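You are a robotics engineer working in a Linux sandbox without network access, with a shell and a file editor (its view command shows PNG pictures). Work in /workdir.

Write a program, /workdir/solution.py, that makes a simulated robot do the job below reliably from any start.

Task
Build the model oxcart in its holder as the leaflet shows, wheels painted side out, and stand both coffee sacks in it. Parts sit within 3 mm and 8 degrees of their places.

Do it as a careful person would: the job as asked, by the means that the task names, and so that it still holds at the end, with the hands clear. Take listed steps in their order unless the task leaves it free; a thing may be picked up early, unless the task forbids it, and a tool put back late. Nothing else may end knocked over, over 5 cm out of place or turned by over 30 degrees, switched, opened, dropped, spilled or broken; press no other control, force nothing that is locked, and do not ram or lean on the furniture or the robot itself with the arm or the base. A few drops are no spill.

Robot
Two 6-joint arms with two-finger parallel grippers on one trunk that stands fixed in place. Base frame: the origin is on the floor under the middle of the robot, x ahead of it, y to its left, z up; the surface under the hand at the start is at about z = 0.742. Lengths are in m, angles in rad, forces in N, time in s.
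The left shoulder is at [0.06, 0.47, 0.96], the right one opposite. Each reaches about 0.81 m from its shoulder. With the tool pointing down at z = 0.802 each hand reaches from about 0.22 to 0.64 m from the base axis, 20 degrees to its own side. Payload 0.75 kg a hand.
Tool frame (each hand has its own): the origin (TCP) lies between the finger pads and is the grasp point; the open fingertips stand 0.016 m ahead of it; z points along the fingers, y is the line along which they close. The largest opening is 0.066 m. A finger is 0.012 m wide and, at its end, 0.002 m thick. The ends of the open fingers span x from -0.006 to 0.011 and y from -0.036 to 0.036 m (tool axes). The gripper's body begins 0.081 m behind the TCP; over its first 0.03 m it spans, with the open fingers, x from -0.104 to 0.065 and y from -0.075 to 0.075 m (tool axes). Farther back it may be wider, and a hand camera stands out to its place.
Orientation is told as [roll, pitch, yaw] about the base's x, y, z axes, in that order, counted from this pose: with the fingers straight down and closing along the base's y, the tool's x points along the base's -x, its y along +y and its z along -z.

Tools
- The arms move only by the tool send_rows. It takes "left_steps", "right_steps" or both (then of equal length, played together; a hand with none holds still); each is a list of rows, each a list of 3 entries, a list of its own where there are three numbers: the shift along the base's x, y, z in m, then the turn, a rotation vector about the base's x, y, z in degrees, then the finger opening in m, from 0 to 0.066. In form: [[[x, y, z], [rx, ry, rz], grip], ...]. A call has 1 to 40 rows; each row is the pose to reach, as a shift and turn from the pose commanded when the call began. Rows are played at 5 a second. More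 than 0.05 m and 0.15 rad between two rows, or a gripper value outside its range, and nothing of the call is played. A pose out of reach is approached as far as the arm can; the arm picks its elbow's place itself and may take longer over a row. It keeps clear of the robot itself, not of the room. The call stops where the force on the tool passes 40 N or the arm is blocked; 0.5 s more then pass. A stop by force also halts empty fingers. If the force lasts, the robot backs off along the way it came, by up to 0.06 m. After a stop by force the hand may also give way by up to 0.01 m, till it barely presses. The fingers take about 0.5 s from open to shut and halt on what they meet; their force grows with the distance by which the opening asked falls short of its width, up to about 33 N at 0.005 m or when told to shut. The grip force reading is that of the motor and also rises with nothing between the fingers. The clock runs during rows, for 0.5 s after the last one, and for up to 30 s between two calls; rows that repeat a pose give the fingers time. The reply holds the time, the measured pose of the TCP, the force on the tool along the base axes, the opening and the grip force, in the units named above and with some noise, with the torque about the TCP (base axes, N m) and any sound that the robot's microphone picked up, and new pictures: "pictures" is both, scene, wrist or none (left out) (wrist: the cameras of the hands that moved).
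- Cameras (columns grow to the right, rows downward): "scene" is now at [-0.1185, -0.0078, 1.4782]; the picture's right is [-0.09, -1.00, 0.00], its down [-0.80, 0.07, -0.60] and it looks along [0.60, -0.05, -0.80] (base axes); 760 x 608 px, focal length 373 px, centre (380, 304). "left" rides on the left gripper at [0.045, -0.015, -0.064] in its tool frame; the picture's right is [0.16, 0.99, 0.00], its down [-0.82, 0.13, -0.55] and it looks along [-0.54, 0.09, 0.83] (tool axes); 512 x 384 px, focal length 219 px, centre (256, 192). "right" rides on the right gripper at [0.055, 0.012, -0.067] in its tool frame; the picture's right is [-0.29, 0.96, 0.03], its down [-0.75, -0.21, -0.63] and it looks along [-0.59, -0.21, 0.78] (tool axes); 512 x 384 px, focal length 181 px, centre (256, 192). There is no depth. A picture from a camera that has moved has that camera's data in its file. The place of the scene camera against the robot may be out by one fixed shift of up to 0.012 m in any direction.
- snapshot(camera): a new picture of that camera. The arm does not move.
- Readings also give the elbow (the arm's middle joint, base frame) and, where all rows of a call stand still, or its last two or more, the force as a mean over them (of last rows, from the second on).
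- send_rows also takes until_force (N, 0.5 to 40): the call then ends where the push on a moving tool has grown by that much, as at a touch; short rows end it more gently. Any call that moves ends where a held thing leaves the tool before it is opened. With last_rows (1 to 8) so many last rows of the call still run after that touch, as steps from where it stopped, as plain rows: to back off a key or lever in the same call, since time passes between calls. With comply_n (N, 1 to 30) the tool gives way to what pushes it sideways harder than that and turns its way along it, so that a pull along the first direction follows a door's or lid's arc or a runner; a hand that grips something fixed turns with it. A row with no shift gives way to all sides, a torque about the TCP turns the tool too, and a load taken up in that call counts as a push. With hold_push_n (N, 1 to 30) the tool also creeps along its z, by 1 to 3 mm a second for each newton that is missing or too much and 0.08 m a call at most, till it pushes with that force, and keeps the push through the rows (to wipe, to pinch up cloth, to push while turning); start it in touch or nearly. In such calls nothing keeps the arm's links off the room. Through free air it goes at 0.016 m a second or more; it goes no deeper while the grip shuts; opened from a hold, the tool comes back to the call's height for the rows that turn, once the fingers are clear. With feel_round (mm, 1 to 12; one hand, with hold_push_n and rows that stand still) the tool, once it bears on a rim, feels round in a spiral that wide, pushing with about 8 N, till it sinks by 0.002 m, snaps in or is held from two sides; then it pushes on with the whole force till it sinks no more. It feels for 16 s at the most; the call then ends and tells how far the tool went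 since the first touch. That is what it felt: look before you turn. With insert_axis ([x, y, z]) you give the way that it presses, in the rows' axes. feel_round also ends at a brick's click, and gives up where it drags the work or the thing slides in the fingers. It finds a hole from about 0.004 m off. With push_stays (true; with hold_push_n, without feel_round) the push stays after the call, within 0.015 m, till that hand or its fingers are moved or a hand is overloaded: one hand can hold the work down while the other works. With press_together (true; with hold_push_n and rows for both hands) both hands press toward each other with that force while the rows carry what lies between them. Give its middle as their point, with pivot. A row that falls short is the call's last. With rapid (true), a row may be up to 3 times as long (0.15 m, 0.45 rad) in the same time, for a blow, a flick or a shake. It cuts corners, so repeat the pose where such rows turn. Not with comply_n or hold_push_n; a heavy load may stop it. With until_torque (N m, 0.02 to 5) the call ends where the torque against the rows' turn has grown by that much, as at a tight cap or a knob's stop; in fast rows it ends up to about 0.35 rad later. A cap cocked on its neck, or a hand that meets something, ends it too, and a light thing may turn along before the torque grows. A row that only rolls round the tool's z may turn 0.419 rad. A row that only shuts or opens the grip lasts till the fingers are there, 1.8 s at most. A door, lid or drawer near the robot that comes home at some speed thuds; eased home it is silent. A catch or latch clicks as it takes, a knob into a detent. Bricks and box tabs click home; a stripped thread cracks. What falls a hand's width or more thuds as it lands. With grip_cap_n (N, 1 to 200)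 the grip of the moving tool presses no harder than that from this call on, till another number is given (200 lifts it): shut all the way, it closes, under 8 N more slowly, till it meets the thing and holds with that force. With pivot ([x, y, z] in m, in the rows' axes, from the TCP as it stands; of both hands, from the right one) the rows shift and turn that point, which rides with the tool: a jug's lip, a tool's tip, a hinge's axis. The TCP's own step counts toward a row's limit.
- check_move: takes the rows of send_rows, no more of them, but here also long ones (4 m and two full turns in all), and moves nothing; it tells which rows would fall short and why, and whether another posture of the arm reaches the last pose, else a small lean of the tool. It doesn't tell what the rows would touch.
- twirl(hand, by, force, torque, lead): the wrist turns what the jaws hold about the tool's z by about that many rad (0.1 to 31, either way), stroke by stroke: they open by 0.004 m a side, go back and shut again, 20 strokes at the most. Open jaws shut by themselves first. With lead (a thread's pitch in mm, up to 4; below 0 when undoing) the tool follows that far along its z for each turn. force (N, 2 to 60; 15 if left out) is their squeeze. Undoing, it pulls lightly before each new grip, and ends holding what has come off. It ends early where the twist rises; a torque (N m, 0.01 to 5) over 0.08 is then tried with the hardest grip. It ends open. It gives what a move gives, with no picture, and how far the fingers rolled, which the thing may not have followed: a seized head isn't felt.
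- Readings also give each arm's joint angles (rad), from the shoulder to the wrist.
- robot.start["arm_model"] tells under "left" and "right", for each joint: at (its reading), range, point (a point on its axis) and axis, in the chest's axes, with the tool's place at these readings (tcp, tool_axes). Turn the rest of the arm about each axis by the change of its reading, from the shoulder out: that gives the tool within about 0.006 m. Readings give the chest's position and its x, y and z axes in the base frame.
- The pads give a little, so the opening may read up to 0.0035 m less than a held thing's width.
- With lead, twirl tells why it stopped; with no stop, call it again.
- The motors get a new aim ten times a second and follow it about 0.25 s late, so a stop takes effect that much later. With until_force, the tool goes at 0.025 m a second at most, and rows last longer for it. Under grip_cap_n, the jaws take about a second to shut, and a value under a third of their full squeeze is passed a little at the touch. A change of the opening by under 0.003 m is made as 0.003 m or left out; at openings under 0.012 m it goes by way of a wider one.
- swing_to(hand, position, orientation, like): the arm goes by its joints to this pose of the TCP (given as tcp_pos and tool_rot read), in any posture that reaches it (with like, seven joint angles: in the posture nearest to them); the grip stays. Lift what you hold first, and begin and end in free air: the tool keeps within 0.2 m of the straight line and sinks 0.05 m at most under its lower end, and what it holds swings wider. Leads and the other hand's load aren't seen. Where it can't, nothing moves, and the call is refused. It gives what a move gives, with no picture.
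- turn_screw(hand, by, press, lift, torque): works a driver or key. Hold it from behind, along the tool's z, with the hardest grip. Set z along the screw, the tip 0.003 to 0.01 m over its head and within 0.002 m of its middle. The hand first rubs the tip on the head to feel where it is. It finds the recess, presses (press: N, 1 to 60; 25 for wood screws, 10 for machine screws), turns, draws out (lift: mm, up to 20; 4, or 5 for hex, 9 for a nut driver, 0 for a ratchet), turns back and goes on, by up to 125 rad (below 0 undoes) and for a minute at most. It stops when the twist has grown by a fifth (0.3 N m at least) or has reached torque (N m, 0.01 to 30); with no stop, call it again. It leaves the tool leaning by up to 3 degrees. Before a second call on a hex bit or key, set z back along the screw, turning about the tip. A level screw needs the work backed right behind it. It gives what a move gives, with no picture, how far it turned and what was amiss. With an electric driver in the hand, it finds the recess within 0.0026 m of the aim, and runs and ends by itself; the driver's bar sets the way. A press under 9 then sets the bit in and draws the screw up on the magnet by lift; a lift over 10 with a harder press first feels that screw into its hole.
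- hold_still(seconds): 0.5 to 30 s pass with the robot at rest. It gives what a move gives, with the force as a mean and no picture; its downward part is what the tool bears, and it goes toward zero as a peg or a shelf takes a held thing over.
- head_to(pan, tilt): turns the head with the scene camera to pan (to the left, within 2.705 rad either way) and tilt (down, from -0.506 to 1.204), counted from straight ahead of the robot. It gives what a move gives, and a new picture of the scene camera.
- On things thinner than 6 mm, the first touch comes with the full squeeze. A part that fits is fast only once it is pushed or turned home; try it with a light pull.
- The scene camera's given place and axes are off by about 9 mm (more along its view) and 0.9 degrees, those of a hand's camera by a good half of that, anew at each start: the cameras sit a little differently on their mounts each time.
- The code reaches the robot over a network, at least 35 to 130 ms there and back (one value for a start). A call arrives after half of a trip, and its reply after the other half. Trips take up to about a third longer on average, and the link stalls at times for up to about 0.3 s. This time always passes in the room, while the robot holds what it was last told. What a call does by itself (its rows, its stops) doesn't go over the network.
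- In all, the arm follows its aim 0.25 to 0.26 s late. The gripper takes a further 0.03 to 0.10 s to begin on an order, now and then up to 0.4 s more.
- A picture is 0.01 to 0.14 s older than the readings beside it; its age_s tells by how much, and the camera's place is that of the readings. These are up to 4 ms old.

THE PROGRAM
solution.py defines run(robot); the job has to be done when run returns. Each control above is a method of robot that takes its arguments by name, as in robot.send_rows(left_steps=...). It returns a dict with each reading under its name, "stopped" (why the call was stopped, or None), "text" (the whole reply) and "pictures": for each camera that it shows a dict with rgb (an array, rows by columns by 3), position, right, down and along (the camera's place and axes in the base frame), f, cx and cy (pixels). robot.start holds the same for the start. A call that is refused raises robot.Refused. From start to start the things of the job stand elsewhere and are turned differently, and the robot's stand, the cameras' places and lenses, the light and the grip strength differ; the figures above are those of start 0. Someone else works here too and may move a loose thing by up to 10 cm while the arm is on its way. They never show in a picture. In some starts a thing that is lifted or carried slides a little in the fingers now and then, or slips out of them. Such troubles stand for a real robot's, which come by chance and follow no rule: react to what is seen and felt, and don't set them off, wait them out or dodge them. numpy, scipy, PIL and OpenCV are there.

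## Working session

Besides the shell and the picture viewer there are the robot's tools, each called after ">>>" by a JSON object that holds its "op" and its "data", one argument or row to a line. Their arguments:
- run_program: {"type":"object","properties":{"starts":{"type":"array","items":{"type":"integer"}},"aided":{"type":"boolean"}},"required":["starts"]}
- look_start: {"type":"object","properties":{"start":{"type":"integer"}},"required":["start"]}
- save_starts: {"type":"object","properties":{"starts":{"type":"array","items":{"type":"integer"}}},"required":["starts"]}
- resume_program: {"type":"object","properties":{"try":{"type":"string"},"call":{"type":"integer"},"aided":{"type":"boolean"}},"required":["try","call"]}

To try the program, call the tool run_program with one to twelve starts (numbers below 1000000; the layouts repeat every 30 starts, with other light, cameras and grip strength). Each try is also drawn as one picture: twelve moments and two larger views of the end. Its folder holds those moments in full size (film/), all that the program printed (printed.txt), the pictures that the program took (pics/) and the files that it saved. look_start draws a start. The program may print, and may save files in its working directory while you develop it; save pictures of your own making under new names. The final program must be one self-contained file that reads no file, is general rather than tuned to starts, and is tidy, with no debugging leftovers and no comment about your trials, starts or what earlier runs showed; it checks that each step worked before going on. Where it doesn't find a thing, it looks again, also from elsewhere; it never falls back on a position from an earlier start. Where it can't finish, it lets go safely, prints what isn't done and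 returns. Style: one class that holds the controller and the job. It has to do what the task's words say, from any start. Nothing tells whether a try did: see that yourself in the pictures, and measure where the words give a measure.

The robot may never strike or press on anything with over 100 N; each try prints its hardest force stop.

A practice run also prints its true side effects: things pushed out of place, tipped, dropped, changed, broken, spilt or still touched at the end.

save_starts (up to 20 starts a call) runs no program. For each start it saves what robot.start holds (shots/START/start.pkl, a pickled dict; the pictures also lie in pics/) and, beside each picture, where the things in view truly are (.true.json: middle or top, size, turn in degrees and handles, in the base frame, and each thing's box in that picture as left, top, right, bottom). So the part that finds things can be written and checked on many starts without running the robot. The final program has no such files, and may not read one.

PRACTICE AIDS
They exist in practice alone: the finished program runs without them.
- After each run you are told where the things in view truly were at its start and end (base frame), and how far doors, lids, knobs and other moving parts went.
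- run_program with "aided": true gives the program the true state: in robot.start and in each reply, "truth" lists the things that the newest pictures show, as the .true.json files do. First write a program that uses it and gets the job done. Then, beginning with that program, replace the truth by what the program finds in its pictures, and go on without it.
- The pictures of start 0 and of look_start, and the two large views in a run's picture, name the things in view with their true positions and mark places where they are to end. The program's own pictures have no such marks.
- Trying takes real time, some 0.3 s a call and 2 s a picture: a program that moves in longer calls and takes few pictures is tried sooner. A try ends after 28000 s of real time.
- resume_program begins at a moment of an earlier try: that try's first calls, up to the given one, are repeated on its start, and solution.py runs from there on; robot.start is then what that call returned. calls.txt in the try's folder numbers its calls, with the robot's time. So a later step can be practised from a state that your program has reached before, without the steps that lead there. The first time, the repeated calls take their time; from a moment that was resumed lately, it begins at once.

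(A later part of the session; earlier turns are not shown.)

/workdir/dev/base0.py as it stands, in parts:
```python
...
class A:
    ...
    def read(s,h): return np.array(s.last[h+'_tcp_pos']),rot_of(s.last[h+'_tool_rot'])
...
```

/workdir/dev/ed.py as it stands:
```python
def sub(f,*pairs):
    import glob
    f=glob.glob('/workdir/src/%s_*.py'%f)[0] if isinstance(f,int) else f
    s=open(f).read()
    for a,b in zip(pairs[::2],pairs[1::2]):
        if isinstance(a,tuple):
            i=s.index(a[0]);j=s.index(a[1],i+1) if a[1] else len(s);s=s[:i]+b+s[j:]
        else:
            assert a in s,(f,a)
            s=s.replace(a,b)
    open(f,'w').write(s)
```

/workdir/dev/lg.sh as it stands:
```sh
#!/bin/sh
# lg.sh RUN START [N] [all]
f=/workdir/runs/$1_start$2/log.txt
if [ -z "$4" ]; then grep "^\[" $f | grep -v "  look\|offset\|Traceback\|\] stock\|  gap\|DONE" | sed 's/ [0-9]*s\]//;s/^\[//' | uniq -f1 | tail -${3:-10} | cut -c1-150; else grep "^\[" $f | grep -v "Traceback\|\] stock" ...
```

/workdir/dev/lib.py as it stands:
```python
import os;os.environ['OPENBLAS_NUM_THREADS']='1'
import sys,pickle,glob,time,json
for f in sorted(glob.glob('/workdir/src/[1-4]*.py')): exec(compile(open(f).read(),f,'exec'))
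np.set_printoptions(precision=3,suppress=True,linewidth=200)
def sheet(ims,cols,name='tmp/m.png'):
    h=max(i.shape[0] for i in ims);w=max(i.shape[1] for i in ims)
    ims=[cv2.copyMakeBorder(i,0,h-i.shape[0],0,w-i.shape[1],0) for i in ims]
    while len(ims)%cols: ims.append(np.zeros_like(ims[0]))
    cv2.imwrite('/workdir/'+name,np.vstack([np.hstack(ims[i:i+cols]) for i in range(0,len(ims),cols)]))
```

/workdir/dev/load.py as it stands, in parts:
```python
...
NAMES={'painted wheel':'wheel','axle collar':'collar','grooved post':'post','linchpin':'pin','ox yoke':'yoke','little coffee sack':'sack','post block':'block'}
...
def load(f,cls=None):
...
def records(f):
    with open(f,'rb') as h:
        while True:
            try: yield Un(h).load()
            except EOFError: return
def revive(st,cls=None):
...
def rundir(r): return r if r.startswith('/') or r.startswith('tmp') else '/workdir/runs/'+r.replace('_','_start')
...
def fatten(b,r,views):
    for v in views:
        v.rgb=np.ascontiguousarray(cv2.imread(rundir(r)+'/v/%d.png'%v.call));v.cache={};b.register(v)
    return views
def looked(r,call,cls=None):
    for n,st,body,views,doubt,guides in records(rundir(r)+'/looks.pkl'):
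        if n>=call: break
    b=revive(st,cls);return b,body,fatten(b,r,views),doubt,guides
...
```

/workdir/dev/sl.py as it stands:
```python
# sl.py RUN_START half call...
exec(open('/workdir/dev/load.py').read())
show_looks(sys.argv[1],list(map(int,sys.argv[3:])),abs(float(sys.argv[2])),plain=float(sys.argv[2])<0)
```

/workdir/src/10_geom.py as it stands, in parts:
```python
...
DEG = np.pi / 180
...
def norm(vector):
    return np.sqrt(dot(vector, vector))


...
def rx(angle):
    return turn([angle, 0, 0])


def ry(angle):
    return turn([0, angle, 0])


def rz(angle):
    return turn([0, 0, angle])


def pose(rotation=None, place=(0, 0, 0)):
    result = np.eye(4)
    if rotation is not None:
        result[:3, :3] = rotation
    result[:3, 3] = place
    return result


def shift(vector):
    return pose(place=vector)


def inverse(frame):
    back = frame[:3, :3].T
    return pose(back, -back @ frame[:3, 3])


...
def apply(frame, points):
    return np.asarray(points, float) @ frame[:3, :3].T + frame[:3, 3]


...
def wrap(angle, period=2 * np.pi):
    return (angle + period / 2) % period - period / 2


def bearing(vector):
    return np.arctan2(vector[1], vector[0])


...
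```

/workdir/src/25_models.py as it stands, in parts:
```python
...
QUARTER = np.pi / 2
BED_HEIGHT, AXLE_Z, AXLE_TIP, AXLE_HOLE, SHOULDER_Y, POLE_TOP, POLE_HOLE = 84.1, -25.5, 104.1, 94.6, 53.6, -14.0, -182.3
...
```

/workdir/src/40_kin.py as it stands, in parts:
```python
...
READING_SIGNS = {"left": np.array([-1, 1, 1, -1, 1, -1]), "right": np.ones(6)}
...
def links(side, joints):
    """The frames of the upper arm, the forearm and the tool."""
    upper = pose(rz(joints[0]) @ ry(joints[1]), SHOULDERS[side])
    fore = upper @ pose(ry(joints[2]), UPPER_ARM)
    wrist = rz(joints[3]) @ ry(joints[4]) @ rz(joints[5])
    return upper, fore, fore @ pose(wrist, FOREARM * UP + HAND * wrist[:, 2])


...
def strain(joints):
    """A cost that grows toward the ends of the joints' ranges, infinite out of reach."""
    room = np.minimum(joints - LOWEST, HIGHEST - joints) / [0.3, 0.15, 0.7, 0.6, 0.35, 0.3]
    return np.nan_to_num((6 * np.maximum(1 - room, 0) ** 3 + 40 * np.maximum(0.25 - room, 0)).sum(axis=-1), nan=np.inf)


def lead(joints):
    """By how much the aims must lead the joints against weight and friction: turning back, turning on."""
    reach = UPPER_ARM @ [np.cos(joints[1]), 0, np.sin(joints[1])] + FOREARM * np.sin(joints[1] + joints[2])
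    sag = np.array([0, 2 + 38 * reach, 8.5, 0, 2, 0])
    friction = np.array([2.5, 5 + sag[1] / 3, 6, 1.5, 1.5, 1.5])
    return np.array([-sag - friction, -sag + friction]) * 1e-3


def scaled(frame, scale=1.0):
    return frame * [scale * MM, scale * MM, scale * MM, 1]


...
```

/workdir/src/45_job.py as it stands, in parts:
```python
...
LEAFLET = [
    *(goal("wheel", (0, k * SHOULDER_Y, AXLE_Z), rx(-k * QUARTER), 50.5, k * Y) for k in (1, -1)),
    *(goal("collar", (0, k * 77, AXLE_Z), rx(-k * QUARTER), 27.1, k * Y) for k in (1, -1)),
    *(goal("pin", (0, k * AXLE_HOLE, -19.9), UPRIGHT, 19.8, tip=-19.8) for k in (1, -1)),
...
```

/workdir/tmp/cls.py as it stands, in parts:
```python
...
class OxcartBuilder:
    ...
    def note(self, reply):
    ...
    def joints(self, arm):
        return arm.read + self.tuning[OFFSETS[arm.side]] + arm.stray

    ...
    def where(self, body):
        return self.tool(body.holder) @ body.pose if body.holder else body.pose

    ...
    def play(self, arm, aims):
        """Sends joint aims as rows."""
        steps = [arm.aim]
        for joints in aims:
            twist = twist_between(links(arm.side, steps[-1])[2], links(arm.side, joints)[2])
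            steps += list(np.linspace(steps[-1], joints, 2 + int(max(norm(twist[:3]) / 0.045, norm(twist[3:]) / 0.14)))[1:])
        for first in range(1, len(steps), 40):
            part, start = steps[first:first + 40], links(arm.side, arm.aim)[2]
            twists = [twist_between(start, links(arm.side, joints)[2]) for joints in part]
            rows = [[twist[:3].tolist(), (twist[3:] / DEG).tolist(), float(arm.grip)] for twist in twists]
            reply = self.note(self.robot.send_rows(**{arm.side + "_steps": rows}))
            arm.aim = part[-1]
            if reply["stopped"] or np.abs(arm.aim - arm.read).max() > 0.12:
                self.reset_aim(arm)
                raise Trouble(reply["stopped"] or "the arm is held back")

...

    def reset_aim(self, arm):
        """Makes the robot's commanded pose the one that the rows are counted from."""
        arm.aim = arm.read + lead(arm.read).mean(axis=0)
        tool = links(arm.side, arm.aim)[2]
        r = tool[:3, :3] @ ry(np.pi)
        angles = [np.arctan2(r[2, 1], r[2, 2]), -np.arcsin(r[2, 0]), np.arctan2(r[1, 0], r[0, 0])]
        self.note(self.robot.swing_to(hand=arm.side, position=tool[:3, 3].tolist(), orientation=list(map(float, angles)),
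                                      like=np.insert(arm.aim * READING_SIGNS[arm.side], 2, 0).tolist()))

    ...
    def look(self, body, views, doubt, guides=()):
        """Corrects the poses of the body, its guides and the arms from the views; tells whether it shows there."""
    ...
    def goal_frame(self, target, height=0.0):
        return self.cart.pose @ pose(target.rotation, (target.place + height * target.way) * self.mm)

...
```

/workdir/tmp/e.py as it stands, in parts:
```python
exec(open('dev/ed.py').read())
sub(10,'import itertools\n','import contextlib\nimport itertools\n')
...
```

View /workdir/tmp/m.png

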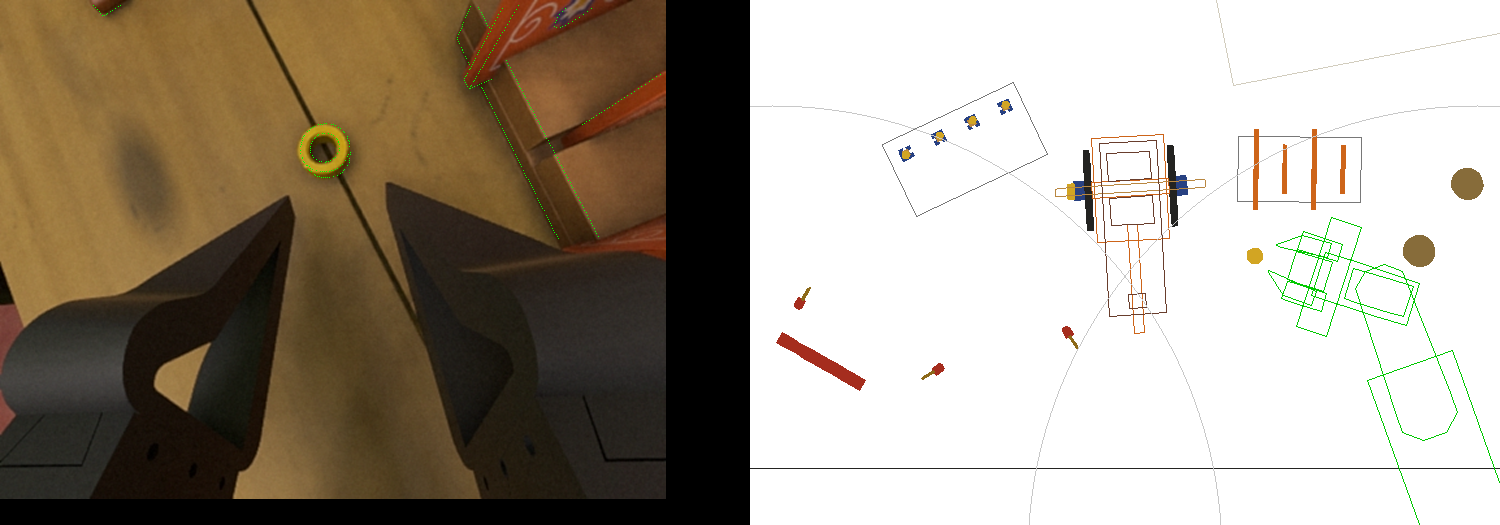

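```bash
cd /workdir && python - <<'E'
exec(open('dev/ed.py').read())
sub(45,"(0, k * SHOULDER_Y, AXLE_Z), rx(-k * QUARTER), 50.5","(0, k * 54.6, AXLE_Z), rx(-k * QUARTER), 49.5","(0, k * 77, AXLE_Z), rx(-k * QUARTER), 27.1","(0, k * 79.1, AXLE_Z), rx(-k * QUARTER), 25.0")
sub(50,"""                self.reset_aim(arm)
                raise""","""                self.reset_aims()
                raise""",("    def reset_aim(",None),'''    def reset_aims(self):
        """Makes the robot's commanded poses the ones that the rows are counted from."""
        for side, arm in self.arms.items():
            arm.aim = arm.read + lead(arm.read).mean(axis=0)
            tool = links(side, arm.aim)[2]
            r = tool[:3, :3] @ ry(np.pi)
            angles = [np.arctan2(r[2, 1], r[2, 2]), -np.arcsin(r[2, 0]), np.arctan2(r[1, 0], r[0, 0])]
            self.note(self.robot.swing_to(hand=side, position=tool[:3, 3].tolist(), orientation=list(map(float, angles)),
                                          like=np.insert(arm.aim * READING_SIGNS[side], 2, 0).tolist()))
''')
sub(80,"""            self.reset_aim(arm)
""","""        self.reset_aims()
""")
E
cat > dev/cmp.py <<'E'
# cmp.py RUN FROM TO [every]: estimate minus truth in the cart's frame
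exec(open('/workdir/dev/load.py').read())
def boxmid(b,body,frame):
    P=apply(scaled(frame,b.tuning[0]),body.shape.corners);return (P.min(0)+P.max(0))/2 if body.kind in('wheel','collar') else apply(scaled(frame,b.tuning[0]),body.shape.middle)
r=sys.argv[1];R=list(records(rundir(r)+'/looks.pkl'));b=revive(R[-1][1]);A=[];B=[]
for n,st,_,views,*_ in R[-40:]:
    for x in b.bodies:
        if x.home and x.kind!='sack':
            p=boxmid(b,x,b.goal_frame(x.home))
            for t in views[-1].truth or []:
                if NAMES.get(t['name'],t['name'])==x.kind and norm(p-t['centre'])<.016: A.append(p);B.append(t['centre'])
A,B=np.array(A),np.array(B);k=norm(A-B-np.median(A-B,0))<.004;A,B=A[k],B[k];a,c=A-A.mean(0),B-B.mean(0);yaw=np.arctan2((c[:,0]*a[:,1]-c[:,1]*a[:,0]).sum(),(a*c)[:,:2].sum());G=shift(A.mean(0))@pose(rz(yaw))@shift(-B.mean(0))
for lo,hi,ev in np.reshape(list(map(int,sys.argv[2:])),(-1,3)):
  for n,st,body,views,doubt,guides in [x for x in R if lo<=x[0]<=hi][::ev]:
    b=revive(st);fatten(b,r,views)
    try: b.look(body,views,doubt,guides)
    except Trouble: pass
    F=b.where(body);p=boxmid(b,body,F);T=[t for v in views[-2:] for t in v.truth or [] if NAMES.get(t['name'],t['name'])==body.kind]
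    if not T: continue
    t=min(T,key=lambda t:norm(p-t['centre']));C=inverse(b.cart.pose)
    print(n,body.kind[:4],'%.2f'%b.seen.score,'at',np.round(apply(C,p)/b.mm,1),'err',np.round((apply(C,p)-apply(C@G,t['centre']))*1e3,1),'yaw',round(wrap(bearing(F[:,0])-yaw-t['yaw']*DEG,np.pi/2)/DEG,1),'tilt',round(np.arccos(F[2,2])/DEG),t['tilt'],'Y',np.round(body.pose[1,:3]/DEG,1)[np.abs(body.pose[1,:3])<.9],round(apply(body.pose,body.shape.core*b.mm)[1]*1e3,1))
  print()
E
python dev/cmp.py 022_39 595 700 4 1520 1570 2; python dev/cmp.py 022_37 1500 1607 5;  python dev/cmp.py 022_35 478 645 4
```

```text
598 post 0.85 at [-190.3 -166.4  -76.7] err [-1.2  0.8 -0. ] yaw 0.7 tilt 90 90 Y [-0.3 -0.4] -249.9
616 post 0.70 at [ 59.9 -38.   44.9] err [ 0.5 -0.3 -0.1] yaw -4.9 tilt 2 1 Y [ 6.1 -0. ] -3.2
636 post 0.71 at [ 58.8 -37.8  44.2] err [0.5 0.8 0.2] yaw -5.1 tilt 1 1 Y [ 6.2 -0.1] -3.2
658 post 0.71 at [ 58.3 -37.7  47.8] err [ 0.9 -0.1 -0. ] yaw -4.8 tilt 0 1 Y [6.4 0.1] -3.2
676 post 0.78 at [ 61.1 -37.4  45.5] err [ 0.8  0.4 -0.4] yaw -5.3 tilt 1 1 Y [6.3 1.2] -3.2
697 post 0.79 at [ 58.5 -39.6  44.7] err [ 0.3 -0.1 -0.2] yaw -5.1 tilt 1 2 Y [6.3 1.1] -3.2

1521 post 0.73 at [ 41.1 372.6 -29.8] err [-4.7  0.8  2.2] yaw 0.2 tilt 0 0 Y [ 40.5 -40.6   0. ] 326.6
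1526 post 0.73 at [ 42.2 372.    2.6] err [-3.5  0.1  2.5] yaw 0.4 tilt 1 0 Y [-0.3  0.7] 1.5
1537 post 0.83 at [-58.7  37.6  42.8] err [ 0.2 -0.7 -0.2] yaw -1.4 tilt 0 1 Y [0.7 0.2] 1.9
1547 post 0.83 at [-59.6  38.7  42.5] err [ 0.1 -0.7 -0.5] yaw -0.6 tilt 0 0 Y [0.4 0.2] 2.0
1560 post 0.74 at [-62.3  38.8  45.6] err [ 0.5  0.1 -0.3] yaw -0.3 tilt 1 1 Y [-0.9  0.4] 1.9

1500 post 0.59 at [ -9.  209.7   8.7] err [-2.  -3.9  3.9] yaw 1.7 tilt 10 0 Y [-0.9 -2.3] 2.8
1524 post 0.79 at [-58.4 -39.2  47.5] err [-0.1  0.5  0.6] yaw -0.8 tilt 0 0 Y [ 0.2 -0.1] 2.0
1547 post 0.59 at [-58.6 -40.7  51.4] err [-0.2 -0.1  0.4] yaw 0.2 tilt 1 1 Y [-0.1 -0. ] 2.0
1574 post 0.66 at [-58.5 -39.6  53.5] err [-0.2  0.1  0.6] yaw 0.0 tilt 1 1 Y [-0.4 -0. ] 1.9
1600 post 0.77 at [-60.4 -39.   47.3] err [-0.1  0.5  0.3] yaw -0.6 tilt 0 0 Y [ 0.3 -0. ] 1.9

480 post 0.55 at [ 42.6 295.6   3.7] err [ 0.6 -0.6  2.5] yaw -1.2 tilt 2 1 Y [-1.3 -1.7] -1.3
497 post 0.75 at [ 60.8 -37.9  34.5] err [1.4 0.6 0.5] yaw 5.1 tilt 1 1 Y [5.4 0.7] -2.4
511 post 0.54 at [ 60.3 -34.9  36.5] err [ 2.2 -0.4  0.4] yaw 1.6 tilt 3 4 Y [5.  4.4] -2.9
531 post 0.62 at [ 60.8 -39.   43.4] err [ 2.2  0.6 -1.8] yaw -0.2 tilt 3 4 Y [ 0.8 -0.1] -2.3
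552 post 0.75 at [ 60.5 -36.7  42.8] err [0.1 0.8 0.5] yaw 1.4 tilt 1 2 Y [1.8 1. ] -2.4
575 post 0.81 at [ 61.9 -37.7  60.7] err [1.3 0.8 1. ] yaw -0.7 tilt 1 1 Y [-0.2  0.4] -2.0
593 post 0.76 at [ 61.8 -38.5  45.4] err [1.2 0.9 0.1] yaw -0.2 tilt 0 0 Y [0.  0.1] -1.9
615 post 0.62 at [ 61.9 -40.2  49. ] err [0.2 0.2 1.5] yaw -1.3 tilt 1 1 Y [-0.7 -0.3] -1.9
635 post 0.69 at [ 60.3 -37.6  47.3] err [ 0.9  0.9 -0. ] yaw 0.4 tilt 0 0 Y [ 0.8 -0. ] -1.8
```

```bash
cd /workdir && cat > dev/mv.sh <<'E'
#!/bin/sh
# mv.sh RUN START FROM TO: moves and offsets, merged
d=/workdir/runs/$1_start$2
(sed 's/ lag.*\]//;s/ True//;s/ False//' $d/moves.txt | (if [ -z "$5" ]; then sed 's/ q \[.*//'; else cat; fi); grep "offset\|TROUBLE\|!!" $d/log.txt | sed 's/ [0-9]*s\] */ /;s/^\[//' | uniq) | sort -s -n -k1,1 | awk -v a=$3 -v b=$4 '$1>=a&&$1<=b' | sed 's/, / /g' | cut -c1-150
E
chmod +x dev/mv.sh; dev/mv.sh 022 39 1533 1564; echo; dev/mv.sh 022 37 1507 1560 q
```

```text
1535 l pos 0.012 go [-1.9 2.7 -8.2] err [2.1 -0.2 -1.5]
1538 l pos 0.003 go [-1.4 0.2 -10.8] err [1.5 -0.2 7.0]
1538 offset [12.7 2.4 0.9]
1539 l pos 0.012 go [-1.5 0.2 15.2] err [0.1 -1.7 5.1]
1540 l pos 0.012 go [-0.1 1.7 -14.9] err [0.6 0.1 1.5]
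1543 l pos 0.003 go [-0.7 -0.3 -14.1] err [1.9 -1.9 12.1]
1543 offset [17.7 4.0 1.3]
1544 l pos 0.012 go [-1.9 1.9 10.0] err [-0.2 -0.3 -1.4]
1545 l pos 0.012 go [0.2 0.3 -8.4] err [0.6 0.9 -1.6]
1548 l pos 0.003 go [-0.6 -1.3 -10.6] err [0.9 -0.8 9.1]
1548 offset [14.7 2.0 0.6]
1549 l pos 0.012 go [-0.7 1.2 13.1] err [0.5 -1.5 -0.1]
1550 l pos 0.012 go [-0.5 1.5 -9.8] err [1.1 -0.4 1.3]
1553 l pos 0.003 go [-2.0 -0.5 -14.1] err [2.0 -0.7 12.1]
1553 offset [17.7 2.9 0.8]
1554 l pos 0.012 go [-1.6 1.3 10.1] err [-2.1 0.7 -8.6]
1555 r - go [57.0 -42.1 92.0] err [-1.1 0.4 -0.1]
1558 r - go [-54.3 52.0 -85.5] err [-1.7 1.2 -0.5]
1561 l pos 0.012 go [1.3 0.2 -1.7] err [0.7 0.8 2.9]
1564 l pos 0.003 go [-0.1 -1.9 -14.5] err [0.7 0.4 7.8]
1564 offset [13.4 0.3 0.2]
1564 TROUBLE out of reach

1507 l pos 0.012 go [-0.6 1.4 -13.0] err [2.5 0.2 7.1] q [1.2 -4.1 -13.6 6.4 10.5 -3.5] 110011
1510 l pos 0.003 go [-2.5 -0.0 -19.8] err [2.0 -0.1 6.6] q [1.1 -1.7 -17.6 3.3 15.5 6.1] 011100
1510 offset [12.5 2.4 0.3]
1511 l pos 0.012 go [-2.0 0.1 15.3] err [1.5 -1.7 0.1] q [-0.0 14.9 -28.2 -0.6 15.5 7.3] 000011
1512 l pos 0.012 go [-1.5 1.7 -10.1] err [0.8 -1.3 1.7] q [-0.7 7.9 -20.2 0.3 13.0 7.1] 001100
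1515 l pos 0.003 go [-1.1 1.2 -13.9] err [3.0 -1.8 6.7] q [-0.2 -1.0 -17.0 8.2 5.1 -0.6] 111100
1515 offset [12.6 4.5 0.9]
1516 l pos 0.012 go [-3.0 1.8 15.3] err [2.4 -1.3 2.7] q [0.7 8.9 -24.3 3.2 11.9 5.7] 100011
1517 l pos 0.012 go [-2.4 1.3 -12.7] err [1.5 -1.5 5.1] q [0.2 -0.8 -14.2 0.3 6.0 -6.3] 001000
1520 l pos 0.003 go [-1.9 1.6 -17.2] err [2.7 -1.0 6.7] q [0.1 -0.9 -17.9 7.8 10.5 7.4] 011100
1520 offset [12.6 3.3 0.7]
1521 l pos 0.012 go [-2.4 1.0 15.3] err [1.4 -2.6 3.1] q [-1.3 11.8 -31.8 0.1 18.3 3.3] 000011
1522 l pos 0.012 go [-1.4 2.6 -13.1] err [1.7 -0.9 3.2] q [1.3 -0.0 -9.5 0.6 1.9 6.9] 101100
1525 l pos 0.003 go [-2.3 1.8 -15.2] err [0.4 -0.8 3.6] q [-0.4 -3.5 -5.1 0.0 3.3 -8.5] 011100
1525 offset [9.5 0.4 0.7]
1527 offset [9.7 0.7 0.6]
1528 l pos 0.012 go [0.0 0.1 18.1] err [2.1 -1.3 2.3] q [1.4 8.6 -23.3 -1.1 12.1 6.1] 000011
1529 r - go [-12.1 4.6 0.6] err [0.9 -0.4 -0.2] q [0.3 -1.4 0.3 4.3 -6.7 -2.0] 011111
1532 r - go [-20.4 14.1 -10.1] err [0.6 0.6 0.9] q [-1.1 -3.8 -1.9 1.4 -9.1 1.2] 111000
1535 l pos 0.012 go [-2.0 1.1 -12.5] err [2.3 -0.5 3.2] q [2.2 3.2 -15.9 0.5 8.4 0.8] 001100
1538 l pos 0.003 go [-1.9 1.1 -14.9] err [0.4 -1.8 6.7] q [-0.4 -6.5 -9.7 -3.7 5.9 7.5] 011100
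1538 offset [12.5 2.0 0.5]
1539 l pos 0.012 go [-0.9 1.2 15.3] err [1.8 -1.0 3.0] q [0.4 4.1 -16.6 2.4 8.6 -1.4] 000011
1540 l pos 0.012 go [-1.8 1.0 -13.1] err [1.0 -1.0 4.0] q [0.7 0.6 -14.4 -1.9 9.5 0.3] 011100
1543 l pos 0.003 go [-1.0 1.3 -16.1] err [0.7 -1.0 6.6] q [-0.3 -3.6 -14.7 -1.0 13.3 1.1] 011100
1543 offset [12.4 1.5 0.4]
1544 l pos 0.012 go [-0.7 0.9 15.4] err [1.7 -1.6 1.8] q [-0.4 7.5 -18.5 3.2 7.6 -1.2] 000011
1545 l pos 0.012 go [-1.7 1.6 -11.8] err [1.6 -2.4 7.5] q [-0.4 0.5 -24.6 -1.1 14.5 2.2] 001100
1548 l pos 0.003 go [-1.8 0.5 -19.1] err [1.3 -1.3 6.3] q [0.2 -4.8 -11.0 -0.0 6.0 0.2] 011100
1548 offset [12.2 3.9 0.6]
1549 l pos 0.012 go [-0.9 3.2 15.6] err [2.0 -0.9 1.8] q [0.4 6.1 -16.0 4.0 7.2 -2.8] 100011
1550 l pos 0.012 go [-2.0 0.9 -11.8] err [0.7 -0.9 3.4] q [0.3 -3.6 -3.8 -0.5 -0.1 -7.0] 111000
1553 l pos 0.003 go [-1.0 -0.1 -15.7] err [1.4 -1.0 6.7] q [-0.1 -8.6 -3.8 3.7 -0.1 -0.2] 011100
1553 offset [12.5 2.9 0.8]
1554 l pos 0.012 go [-1.2 1.7 15.3] err [2.1 -1.7 4.2] q [0.6 7.7 -27.4 0.1 15.9 6.1] 100011
1556 r - go [52.7 -21.5 12.3] err [0.8 0.8 1.5] q [-0.9 -0.6 -9.6 -19.7 -0.6 14.7] 010101
1559 r - go [-130.6 5.1 31.3] err [-0.5 0.6 0.0] q [-0.7 -1.5 0.4 -4.6 -5.6 7.5] 111000
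```

```bash
cd /workdir && cat > tmp/t.py <<'E'
exec(open('/workdir/dev/load.py').read())
for r,c in (('022_39',1563),('022_35',500),('022_35',638),('022_41',362),('022_47',548),('022_35',1000)):
    b,body,views,doubt,guides=looked(r,c);a=body.holder;print(r,c,body.kind,b.joints(a),a.read,a.aim,round(strain(b.joints(a)),1))
E
python tmp/t.py; dev/mv.sh 022 39 1540 1554 q; dev/mv.sh 022 35 486 508 q;  dev/mv.sh 022 41 350 365 q; grep -c . runs/022_start39/calls.txt; sed -n '1543p' runs/022_start39/calls.txt | cut -c1-300
```

```text
022_39 1563 post [-0.78  1.07  0.4  -0.24  1.39 -2.44] [-0.82  1.09  0.39 -0.13  1.38 -2.35] [-0.82  1.13  0.28 -0.12  1.43 -2.36] 8.2
022_35 500 post [-0.56  0.97  0.78 -0.6   1.22 -1.8 ] [-0.56  0.97  0.78 -0.61  1.23 -1.81] [-0.56  0.97  0.78 -0.6   1.23 -1.8 ] 0.2
022_35 638 post [-0.65  1.06  0.43 -0.29  1.47 -2.1 ] [-0.64  1.06  0.43 -0.29  1.48 -2.12] [-0.64  1.    0.48 -0.3   1.45 -2.12] 5.7
022_41 362 collar [ 0.53  1.18  0.56  0.52  1.08 -1.39] [ 0.53  1.17  0.55  0.49  1.11 -1.4 ] [ 0.54  1.16  0.54  0.49  1.09 -1.4 ] 9.1
022_47 548 post [-0.83  1.03  0.63  0.69  0.96 -1.05] [-0.84  1.03  0.62  0.67  0.92 -1.08] [-0.84  1.01  0.65  0.69  0.91 -1.1 ] 0.9
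022_35 1000 end board [0.85 0.67 1.44 1.69 0.55 1.18] [0.86 0.67 1.43 1.67 0.56 1.17] [0.86 0.67 1.43 1.67 0.56 1.17] 0.0
1540 l pos 0.012 go [-0.1 1.7 -14.9] err [0.6 0.1 1.5] q [-0.3 -11.9 19.5 2.6 -14.2 -1.6] 111101
1543 l pos 0.003 go [-0.7 -0.3 -14.1] err [1.9 -1.9 12.1] q [-0.1 -10.4 -15.8 0.2 4.0 -1.9] 101001
1543 offset [17.7 4.0 1.3]
1544 l pos 0.012 go [-1.9 1.9 10.0] err [-0.2 -0.3 -1.4] q [-0.6 -23.1 51.9 -1.7 -34.0 6.1] 110110
1545 l pos 0.012 go [0.2 0.3 -8.4] err [0.6 0.9 -1.6] q [1.1 -8.7 22.6 0.7 -14.6 2.4] 111101
1548 l pos 0.003 go [-0.6 -1.3 -10.6] err [0.9 -0.8 9.1] q [-0.4 -3.0 -22.9 2.8 15.4 -2.4] 001001
1548 offset [14.7 2.0 0.6]
1549 l pos 0.012 go [-0.7 1.2 13.1] err [0.5 -1.5 -0.1] q [-0.3 -9.4 21.2 -3.5 -20.7 7.7] 110110
1550 l pos 0.012 go [-0.5 1.5 -9.8] err [1.1 -0.4 1.3] q [-0.3 -10.0 16.7 2.7 -16.1 -1.7] 101101
1553 l pos 0.003 go [-2.0 -0.5 -14.1] err [2.0 -0.7 12.1] q [1.6 0.0 -37.9 1.3 24.3 -2.3] 001001
1553 offset [17.7 2.9 0.8]
1554 l pos 0.012 go [-1.6 1.3 10.1] err [-2.1 0.7 -8.6] q [-0.5 -25.7 79.0 -5.8 -46.3 14.3] 010110
487 l pos 0.012 go [2.1 1.8 -8.5] err [1.9 -0.8 2.0] q [-1.7 2.7 -13.4 9.1 1.8 -7.2] 110011
490 l pos 0.003 go [-1.3 0.6 -13.3] err [0.8 0.4 4.7] q [2.5 -5.6 -2.9 -3.9 5.1 0.1] 111001
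490 offset [10.7 0.9 0.3]
491 l pos 0.012 go [-0.8 -0.4 17.2] err [0.8 1.0 -5.6] q [2.4 11.0 -3.0 -1.1 -0.4 1.4] 000110
492 l pos 0.012 go [-0.8 -1.0 -4.5] err [0.1 1.5 -4.0] q [1.8 1.3 9.8 0.2 -6.0 2.9] 001001
495 l pos 0.003 go [-1.1 -1.2 -7.8] err [0.1 -0.2 2.0] q [0.9 -3.6 2.0 -4.7 -0.7 7.2] 011001
495 offset [7.9 0.6 0.4]
497 offset [8.1 1.4 4.5]
498 l pos 0.004 go [0.4 0.0 -9.9] err [0.9 0.1 5.9] q [0.7 -11.6 4.1 -0.1 -2.2 -13.6] 110011
498 offset [4.0 1.1 0.8]
499 l pos 0.004 go [-0.9 -0.1 -8.8] err [1.5 -0.6 8.3] q [1.9 -13.4 2.1 -6.5 -2.4 -12.8] 010001
499 offset [3.6 2.2 1.1]
500 l pos 0.004 go [-1.5 0.6 -12.2] err [1.3 -0.4 8.5] q [2.8 -16.0 7.5 -10.3 -4.5 -5.8] 011101
500 offset [-0.1 2.1 1.1]
502 offset [0.4 4.2 5.0]
503 l pos 0.012 go [-1.6 0.4 4.7] err [0.7 1.9 -2.4] q [1.8 -7.5 21.0 2.9 -14.8 -16.3] 110011
506 l pos 0.003 go [-0.9 -2.0 -2.3] err [1.9 -0.0 0.6] q [3.3 -9.1 19.3 -8.8 -19.4 -21.0] 011101
506 offset [0.8 1.7 2.0]
508 offset [0.5 2.4 5.4]
508 TROUBLE out of reach
350 r col 0.003 go [0.1 10.3 3.9] err [1.4 -1.6 -0.6] q [-2.7 0.5 1.0 -1.3 -2.5 -1.3] 110011
350 offset [1.8 2.1 0.2]
352 offset [2.5 0.3 5.1]
353 r col 0.004 go [-0.7 3.1 -0.8] err [2.1 -3.7 -0.9] q [-5.7 0.2 0.8 -3.8 1.5 -1.8] 001100
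353 offset [2.1 2.0 0.3]
354 r col 0.004 go [-2.4 6.6 0.9] err [3.7 -6.7 0.1] q [-12.6 -5.5 11.0 5.0 -1.0 -8.2] 110111
354 offset [2.3 3.1 0.4]
355 r col 0.004 go [-4.2 10.6 -0.1] err [4.0 -9.8 -1.3] q [-15.9 1.5 -2.7 -4.8 17.6 0.2] 110011
355 offset [1.7 3.2 0.6]
357 offset [1.3 4.1 5.2]
358 l - go [3.1 10.9 -0.6] err [-0.2 1.4 -5.3] q [1.1 5.4 4.5 -0.5 -1.1 -4.1] 101100
360 l - go [-12.3 3.1 -10.7] err [-0.0 0.1 -3.6] q [0.7 6.1 -1.8 -4.0 -1.8 -1.9] 101101
363 r col 0.012 go [-3.1 -3.3 4.8] err [-0.9 1.9 -3.4] q [1.5 7.8 -2.9 7.8 -4.5 -2.9] 101001
365 TROUBLE out of reach
1571
1543 2568.6 s send_rows
```

```bash
cd /workdir && dev/lg.sh 022 41 756 830 | cut -c1-150; dev/mv.sh 022 41 766 783; python dev/sl.py 022_41 90 772 776 779 785
```

```text
756 look side 0.75/0.52 rS95:0.9 rC44:0.6 rS101:0.6 rC0:0.0 d [-0.1 -0.1 -0.2 -0.2 0.5 0.0] w [-0.1 -0.1 -0.2]
758 look side 0.66/0.38 rS96:0.8 rC43:0.7 rS191:0.7 rC0:0.0 rS209:0.6 rC0:0.0 d [-0.2 5.8 0.2 0.2 -0.2 6.2] w [-0.2 5.8 0.2]
764 gap 3.8 of 4.65
766 look side 0.75/0.58 rS85:0.7 rC0:0.0 d [1.8 -0.1 0.1 -0.1 1.4 0.6] w [-0.7 -0.1 -1.7]
766 PLAN 10 side board  hL75>fL77d24 [642.3 -191.3 831.5]
772 look side 0.52/0.32 lS156:0.3 lC149:0.9 rS92:0.8 rC425:0.7 d [1.9 2.2 2.0 -2.4 2.9 -0.4] w [1.0 -2.7 -0.5]
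775 look side 0.52/0.31 rS94:0.7 rC427:0.8 lS169:0.3 lC130:0.8 rS94:0.7 rC427:0.8 d [0.9 -0.1 1.0 -0.1 1.2 0.2] w [0.7 -0.4 -0.5]
778 look side 0.50/0.30 rS100:0.7 rC428:0.8 lS181:0.3 lC128:0.8 rS100:0.7 rC428:0.8 d [2.0 0.0 0.7 -0.0 1.8 0.2] w [2.0 -0.8 -0.4]
780 gap 0.0 of 4.65
782 TROUBLE the fingers missed the side board
783 gap 3.8 of 4.65
785 look side 0.88/0.62 rS72:0.9 rC428:0.8 d [1.5 -0.0 0.4 -0.0 2.0 0.4] w [1.3 -0.2 -0.5]
785 PLAN 10 side board  hL37>fL88d42 [373.4 -127.7 854.4]
791 look side 0.59/0.36 lS120:0.4 lC332:0.8 rS70:0.9 rC288:0.5 d [1.3 0.3 0.7 0.2 2.5 -0.2] w [0.4 -0.8 -2.0]
794 look side 0.53/0.33 rS86:0.8 rC288:0.5 lS131:0.3 lC284:0.7 rS86:0.8 rC288:0.5 d [1.7 0.1 0.0 0.2 0.5 0.1] w [0.2 -1.9 -0.9]
799 look side 0.47/0.29 rS103:0.7 rC289:0.5 lS153:0.2 lC208:0.7 rS103:0.7 rC289:0.5 d [3.3 0.1 0.3 0.2 2.6 0.4] w [0.2 -3.2 -2.2]
802 gap 0.0 of 4.65
804 TROUBLE the fingers missed the side board
805 gap 3.6 of 4.8
807 look side 0.72/0.51 rS103:0.7 rC289:0.5 d [1.2 -0.0 0.2 0.0 1.5 0.3] w [0.1 -0.7 -1.0]
807 PLAN 10 side board  hL16>fL88d42 [330.7 -54.3 815.6]
813 look side 0.37/0.19 lS134:0.2 lC98:0.8 rS94:0.6 rC309:0.5 d [0.0 0.0 0.0 0.0 0.0 0.0] w [0.0 0.0 0.0]
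813 TROUBLE the side board isn't where it was
814 gap 2.2 of 4.6
815 look side 0.61/0.34 rS93:0.6 rC311:0.5 d [0.5 0.1 0.1 0.0 0.8 0.0] w [0.2 -0.7 -1.0]
815 FAILED side board
815 REVIEW
825 !! send_rows stopped in row 9 (right hand): the held thing left the tool; the commanded pose is now the measured one ['heard: thud thud' 'stopped 
830 look post 0.68/0.33 rP100:0.9 rC273:0.7 rP154:0.6 rC169:0.9 lP148:0.7 lC210:0.8 d [-0.7 0.8 0.4 0.6 0.3 0.2] w [-0.7 0.8 0.4]
830 offset [1.4 0.7 0.6]
830 look post 0.66/0.35 rP130:0.8 rC272:0.7 lP152:0.7 lC216:0.8 lP155:0.6 lC185:0.8 d [0.2 0.7 -0.1 0.7 -0.3 0.9] w [0.2 0.7 -0.1]
830 offset [1.0 0.4 0.7]
830 PLAN 10 side board  hL47>hR85>fR66d24 [440.8 -15.6 862.7]
767 r sid go [-189.9 39.7 58.7] err [0.4 0.2 0.1]
770 l - go [-4.3 -627.0 -204.2] err [1.3 1.0 1.6]
773 l - 0.008 go [17.6 -9.1 -7.4] err [-0.7 0.4 -0.4]
776 l - 0.008 go [17.0 -5.8 -4.9] err [-0.7 -0.4 0.8]
779 l - 0.008 go [1.5 0.1 -2.1] err [-0.6 -0.3 0.1]
782 l - 0.008 go [-36.8 12.0 10.2] err [0.9 0.5 -4.8]
782 TROUBLE the fingers missed the side board
```

View /workdir/tmp/m.png

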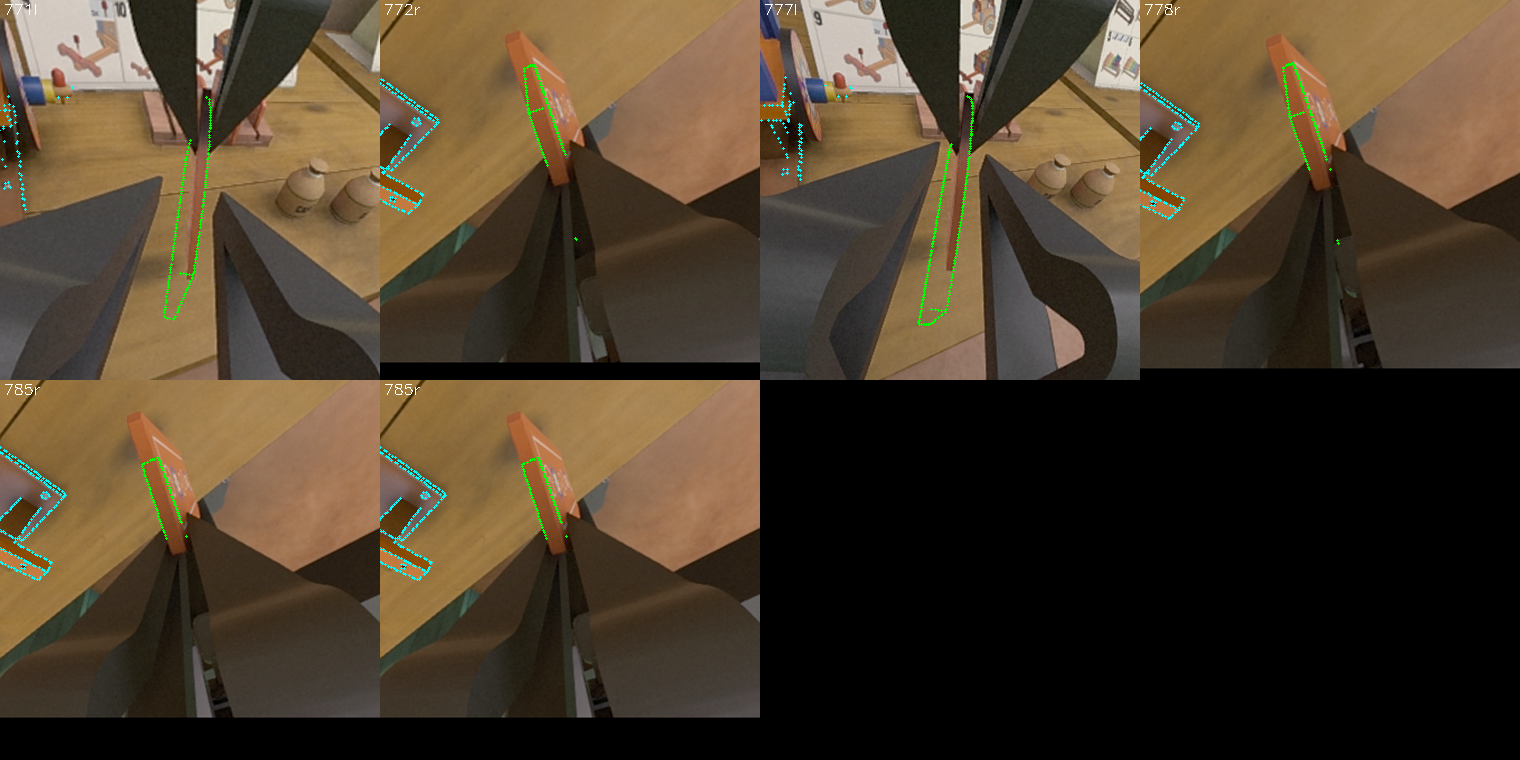

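```bash
cd /workdir && ls src dev runs && wc -l src/* && cat dev/mk.sh
```

```text
dev:
axle.py
base0.py
bundle.py
cmp.py
debug.py
ed.py
fake.py
lg.sh
lib.py
load.py
mk.sh
mv.sh
off.py
par.json
refit.py
shapes_p.py
sl.py
t_job.py
t_mark.py
t_part.py
t_probe.py
t_survey.py
t_sysid.py

runs:
002_start1
004_start0
005_start0
005_start12
006_start12
007_start12
008_start12
009_start0
009_start12
010_start0
010_start12
011_start0
011_start12
011_start3
011_start5
012_start0
013_start1
013_start10
013_start11
013_start13
013_start2
013_start20
013_start22
013_start23
013_start24
013_start25
013_start6
013_start8
014_start10
014_start20
014_start6
014_start8
015_start10
016_start10
017_start10
018_start10
019_start14
019_start15
019_start16
019_start3
019_start4
019_start5
019_start7
019_start9
020_start17
020_start18
020_start19
020_start21
020_start26
020_start27
020_start28
020_start29
021_start14
021_start17
021_start19
021_start26
021_start29
021_start5
022_start30
022_start35
022_start37
022_start39
022_start41
022_start47
023_start30

src:
10_geom.py
20_solids.py
25_models.py
30_vision.py
40_kin.py
45_job.py
50_class.py
60_see.py
65_find.py
70_plan.py
75_act.py
80_work.py
90_run.py
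   103 src/10_geom.py
   125 src/20_solids.py
    82 src/25_models.py
   248 src/30_vision.py
    66 src/40_kin.py
    83 src/45_job.py
   230 src/50_class.py
   281 src/60_see.py
   166 src/65_find.py
   352 src/70_plan.py
   227 src/75_act.py
   131 src/80_work.py
     3 src/90_run.py
  2097 total
#!/bin/sh
cd /workdir
if [ -z "$1" ]; then cat src/*.py > solution.py; else cat src/*.py dev/debug.py dev/t_$1.py > solution.py; fi
python -c "import ast;ast.parse(open('solution.py').read())"
```

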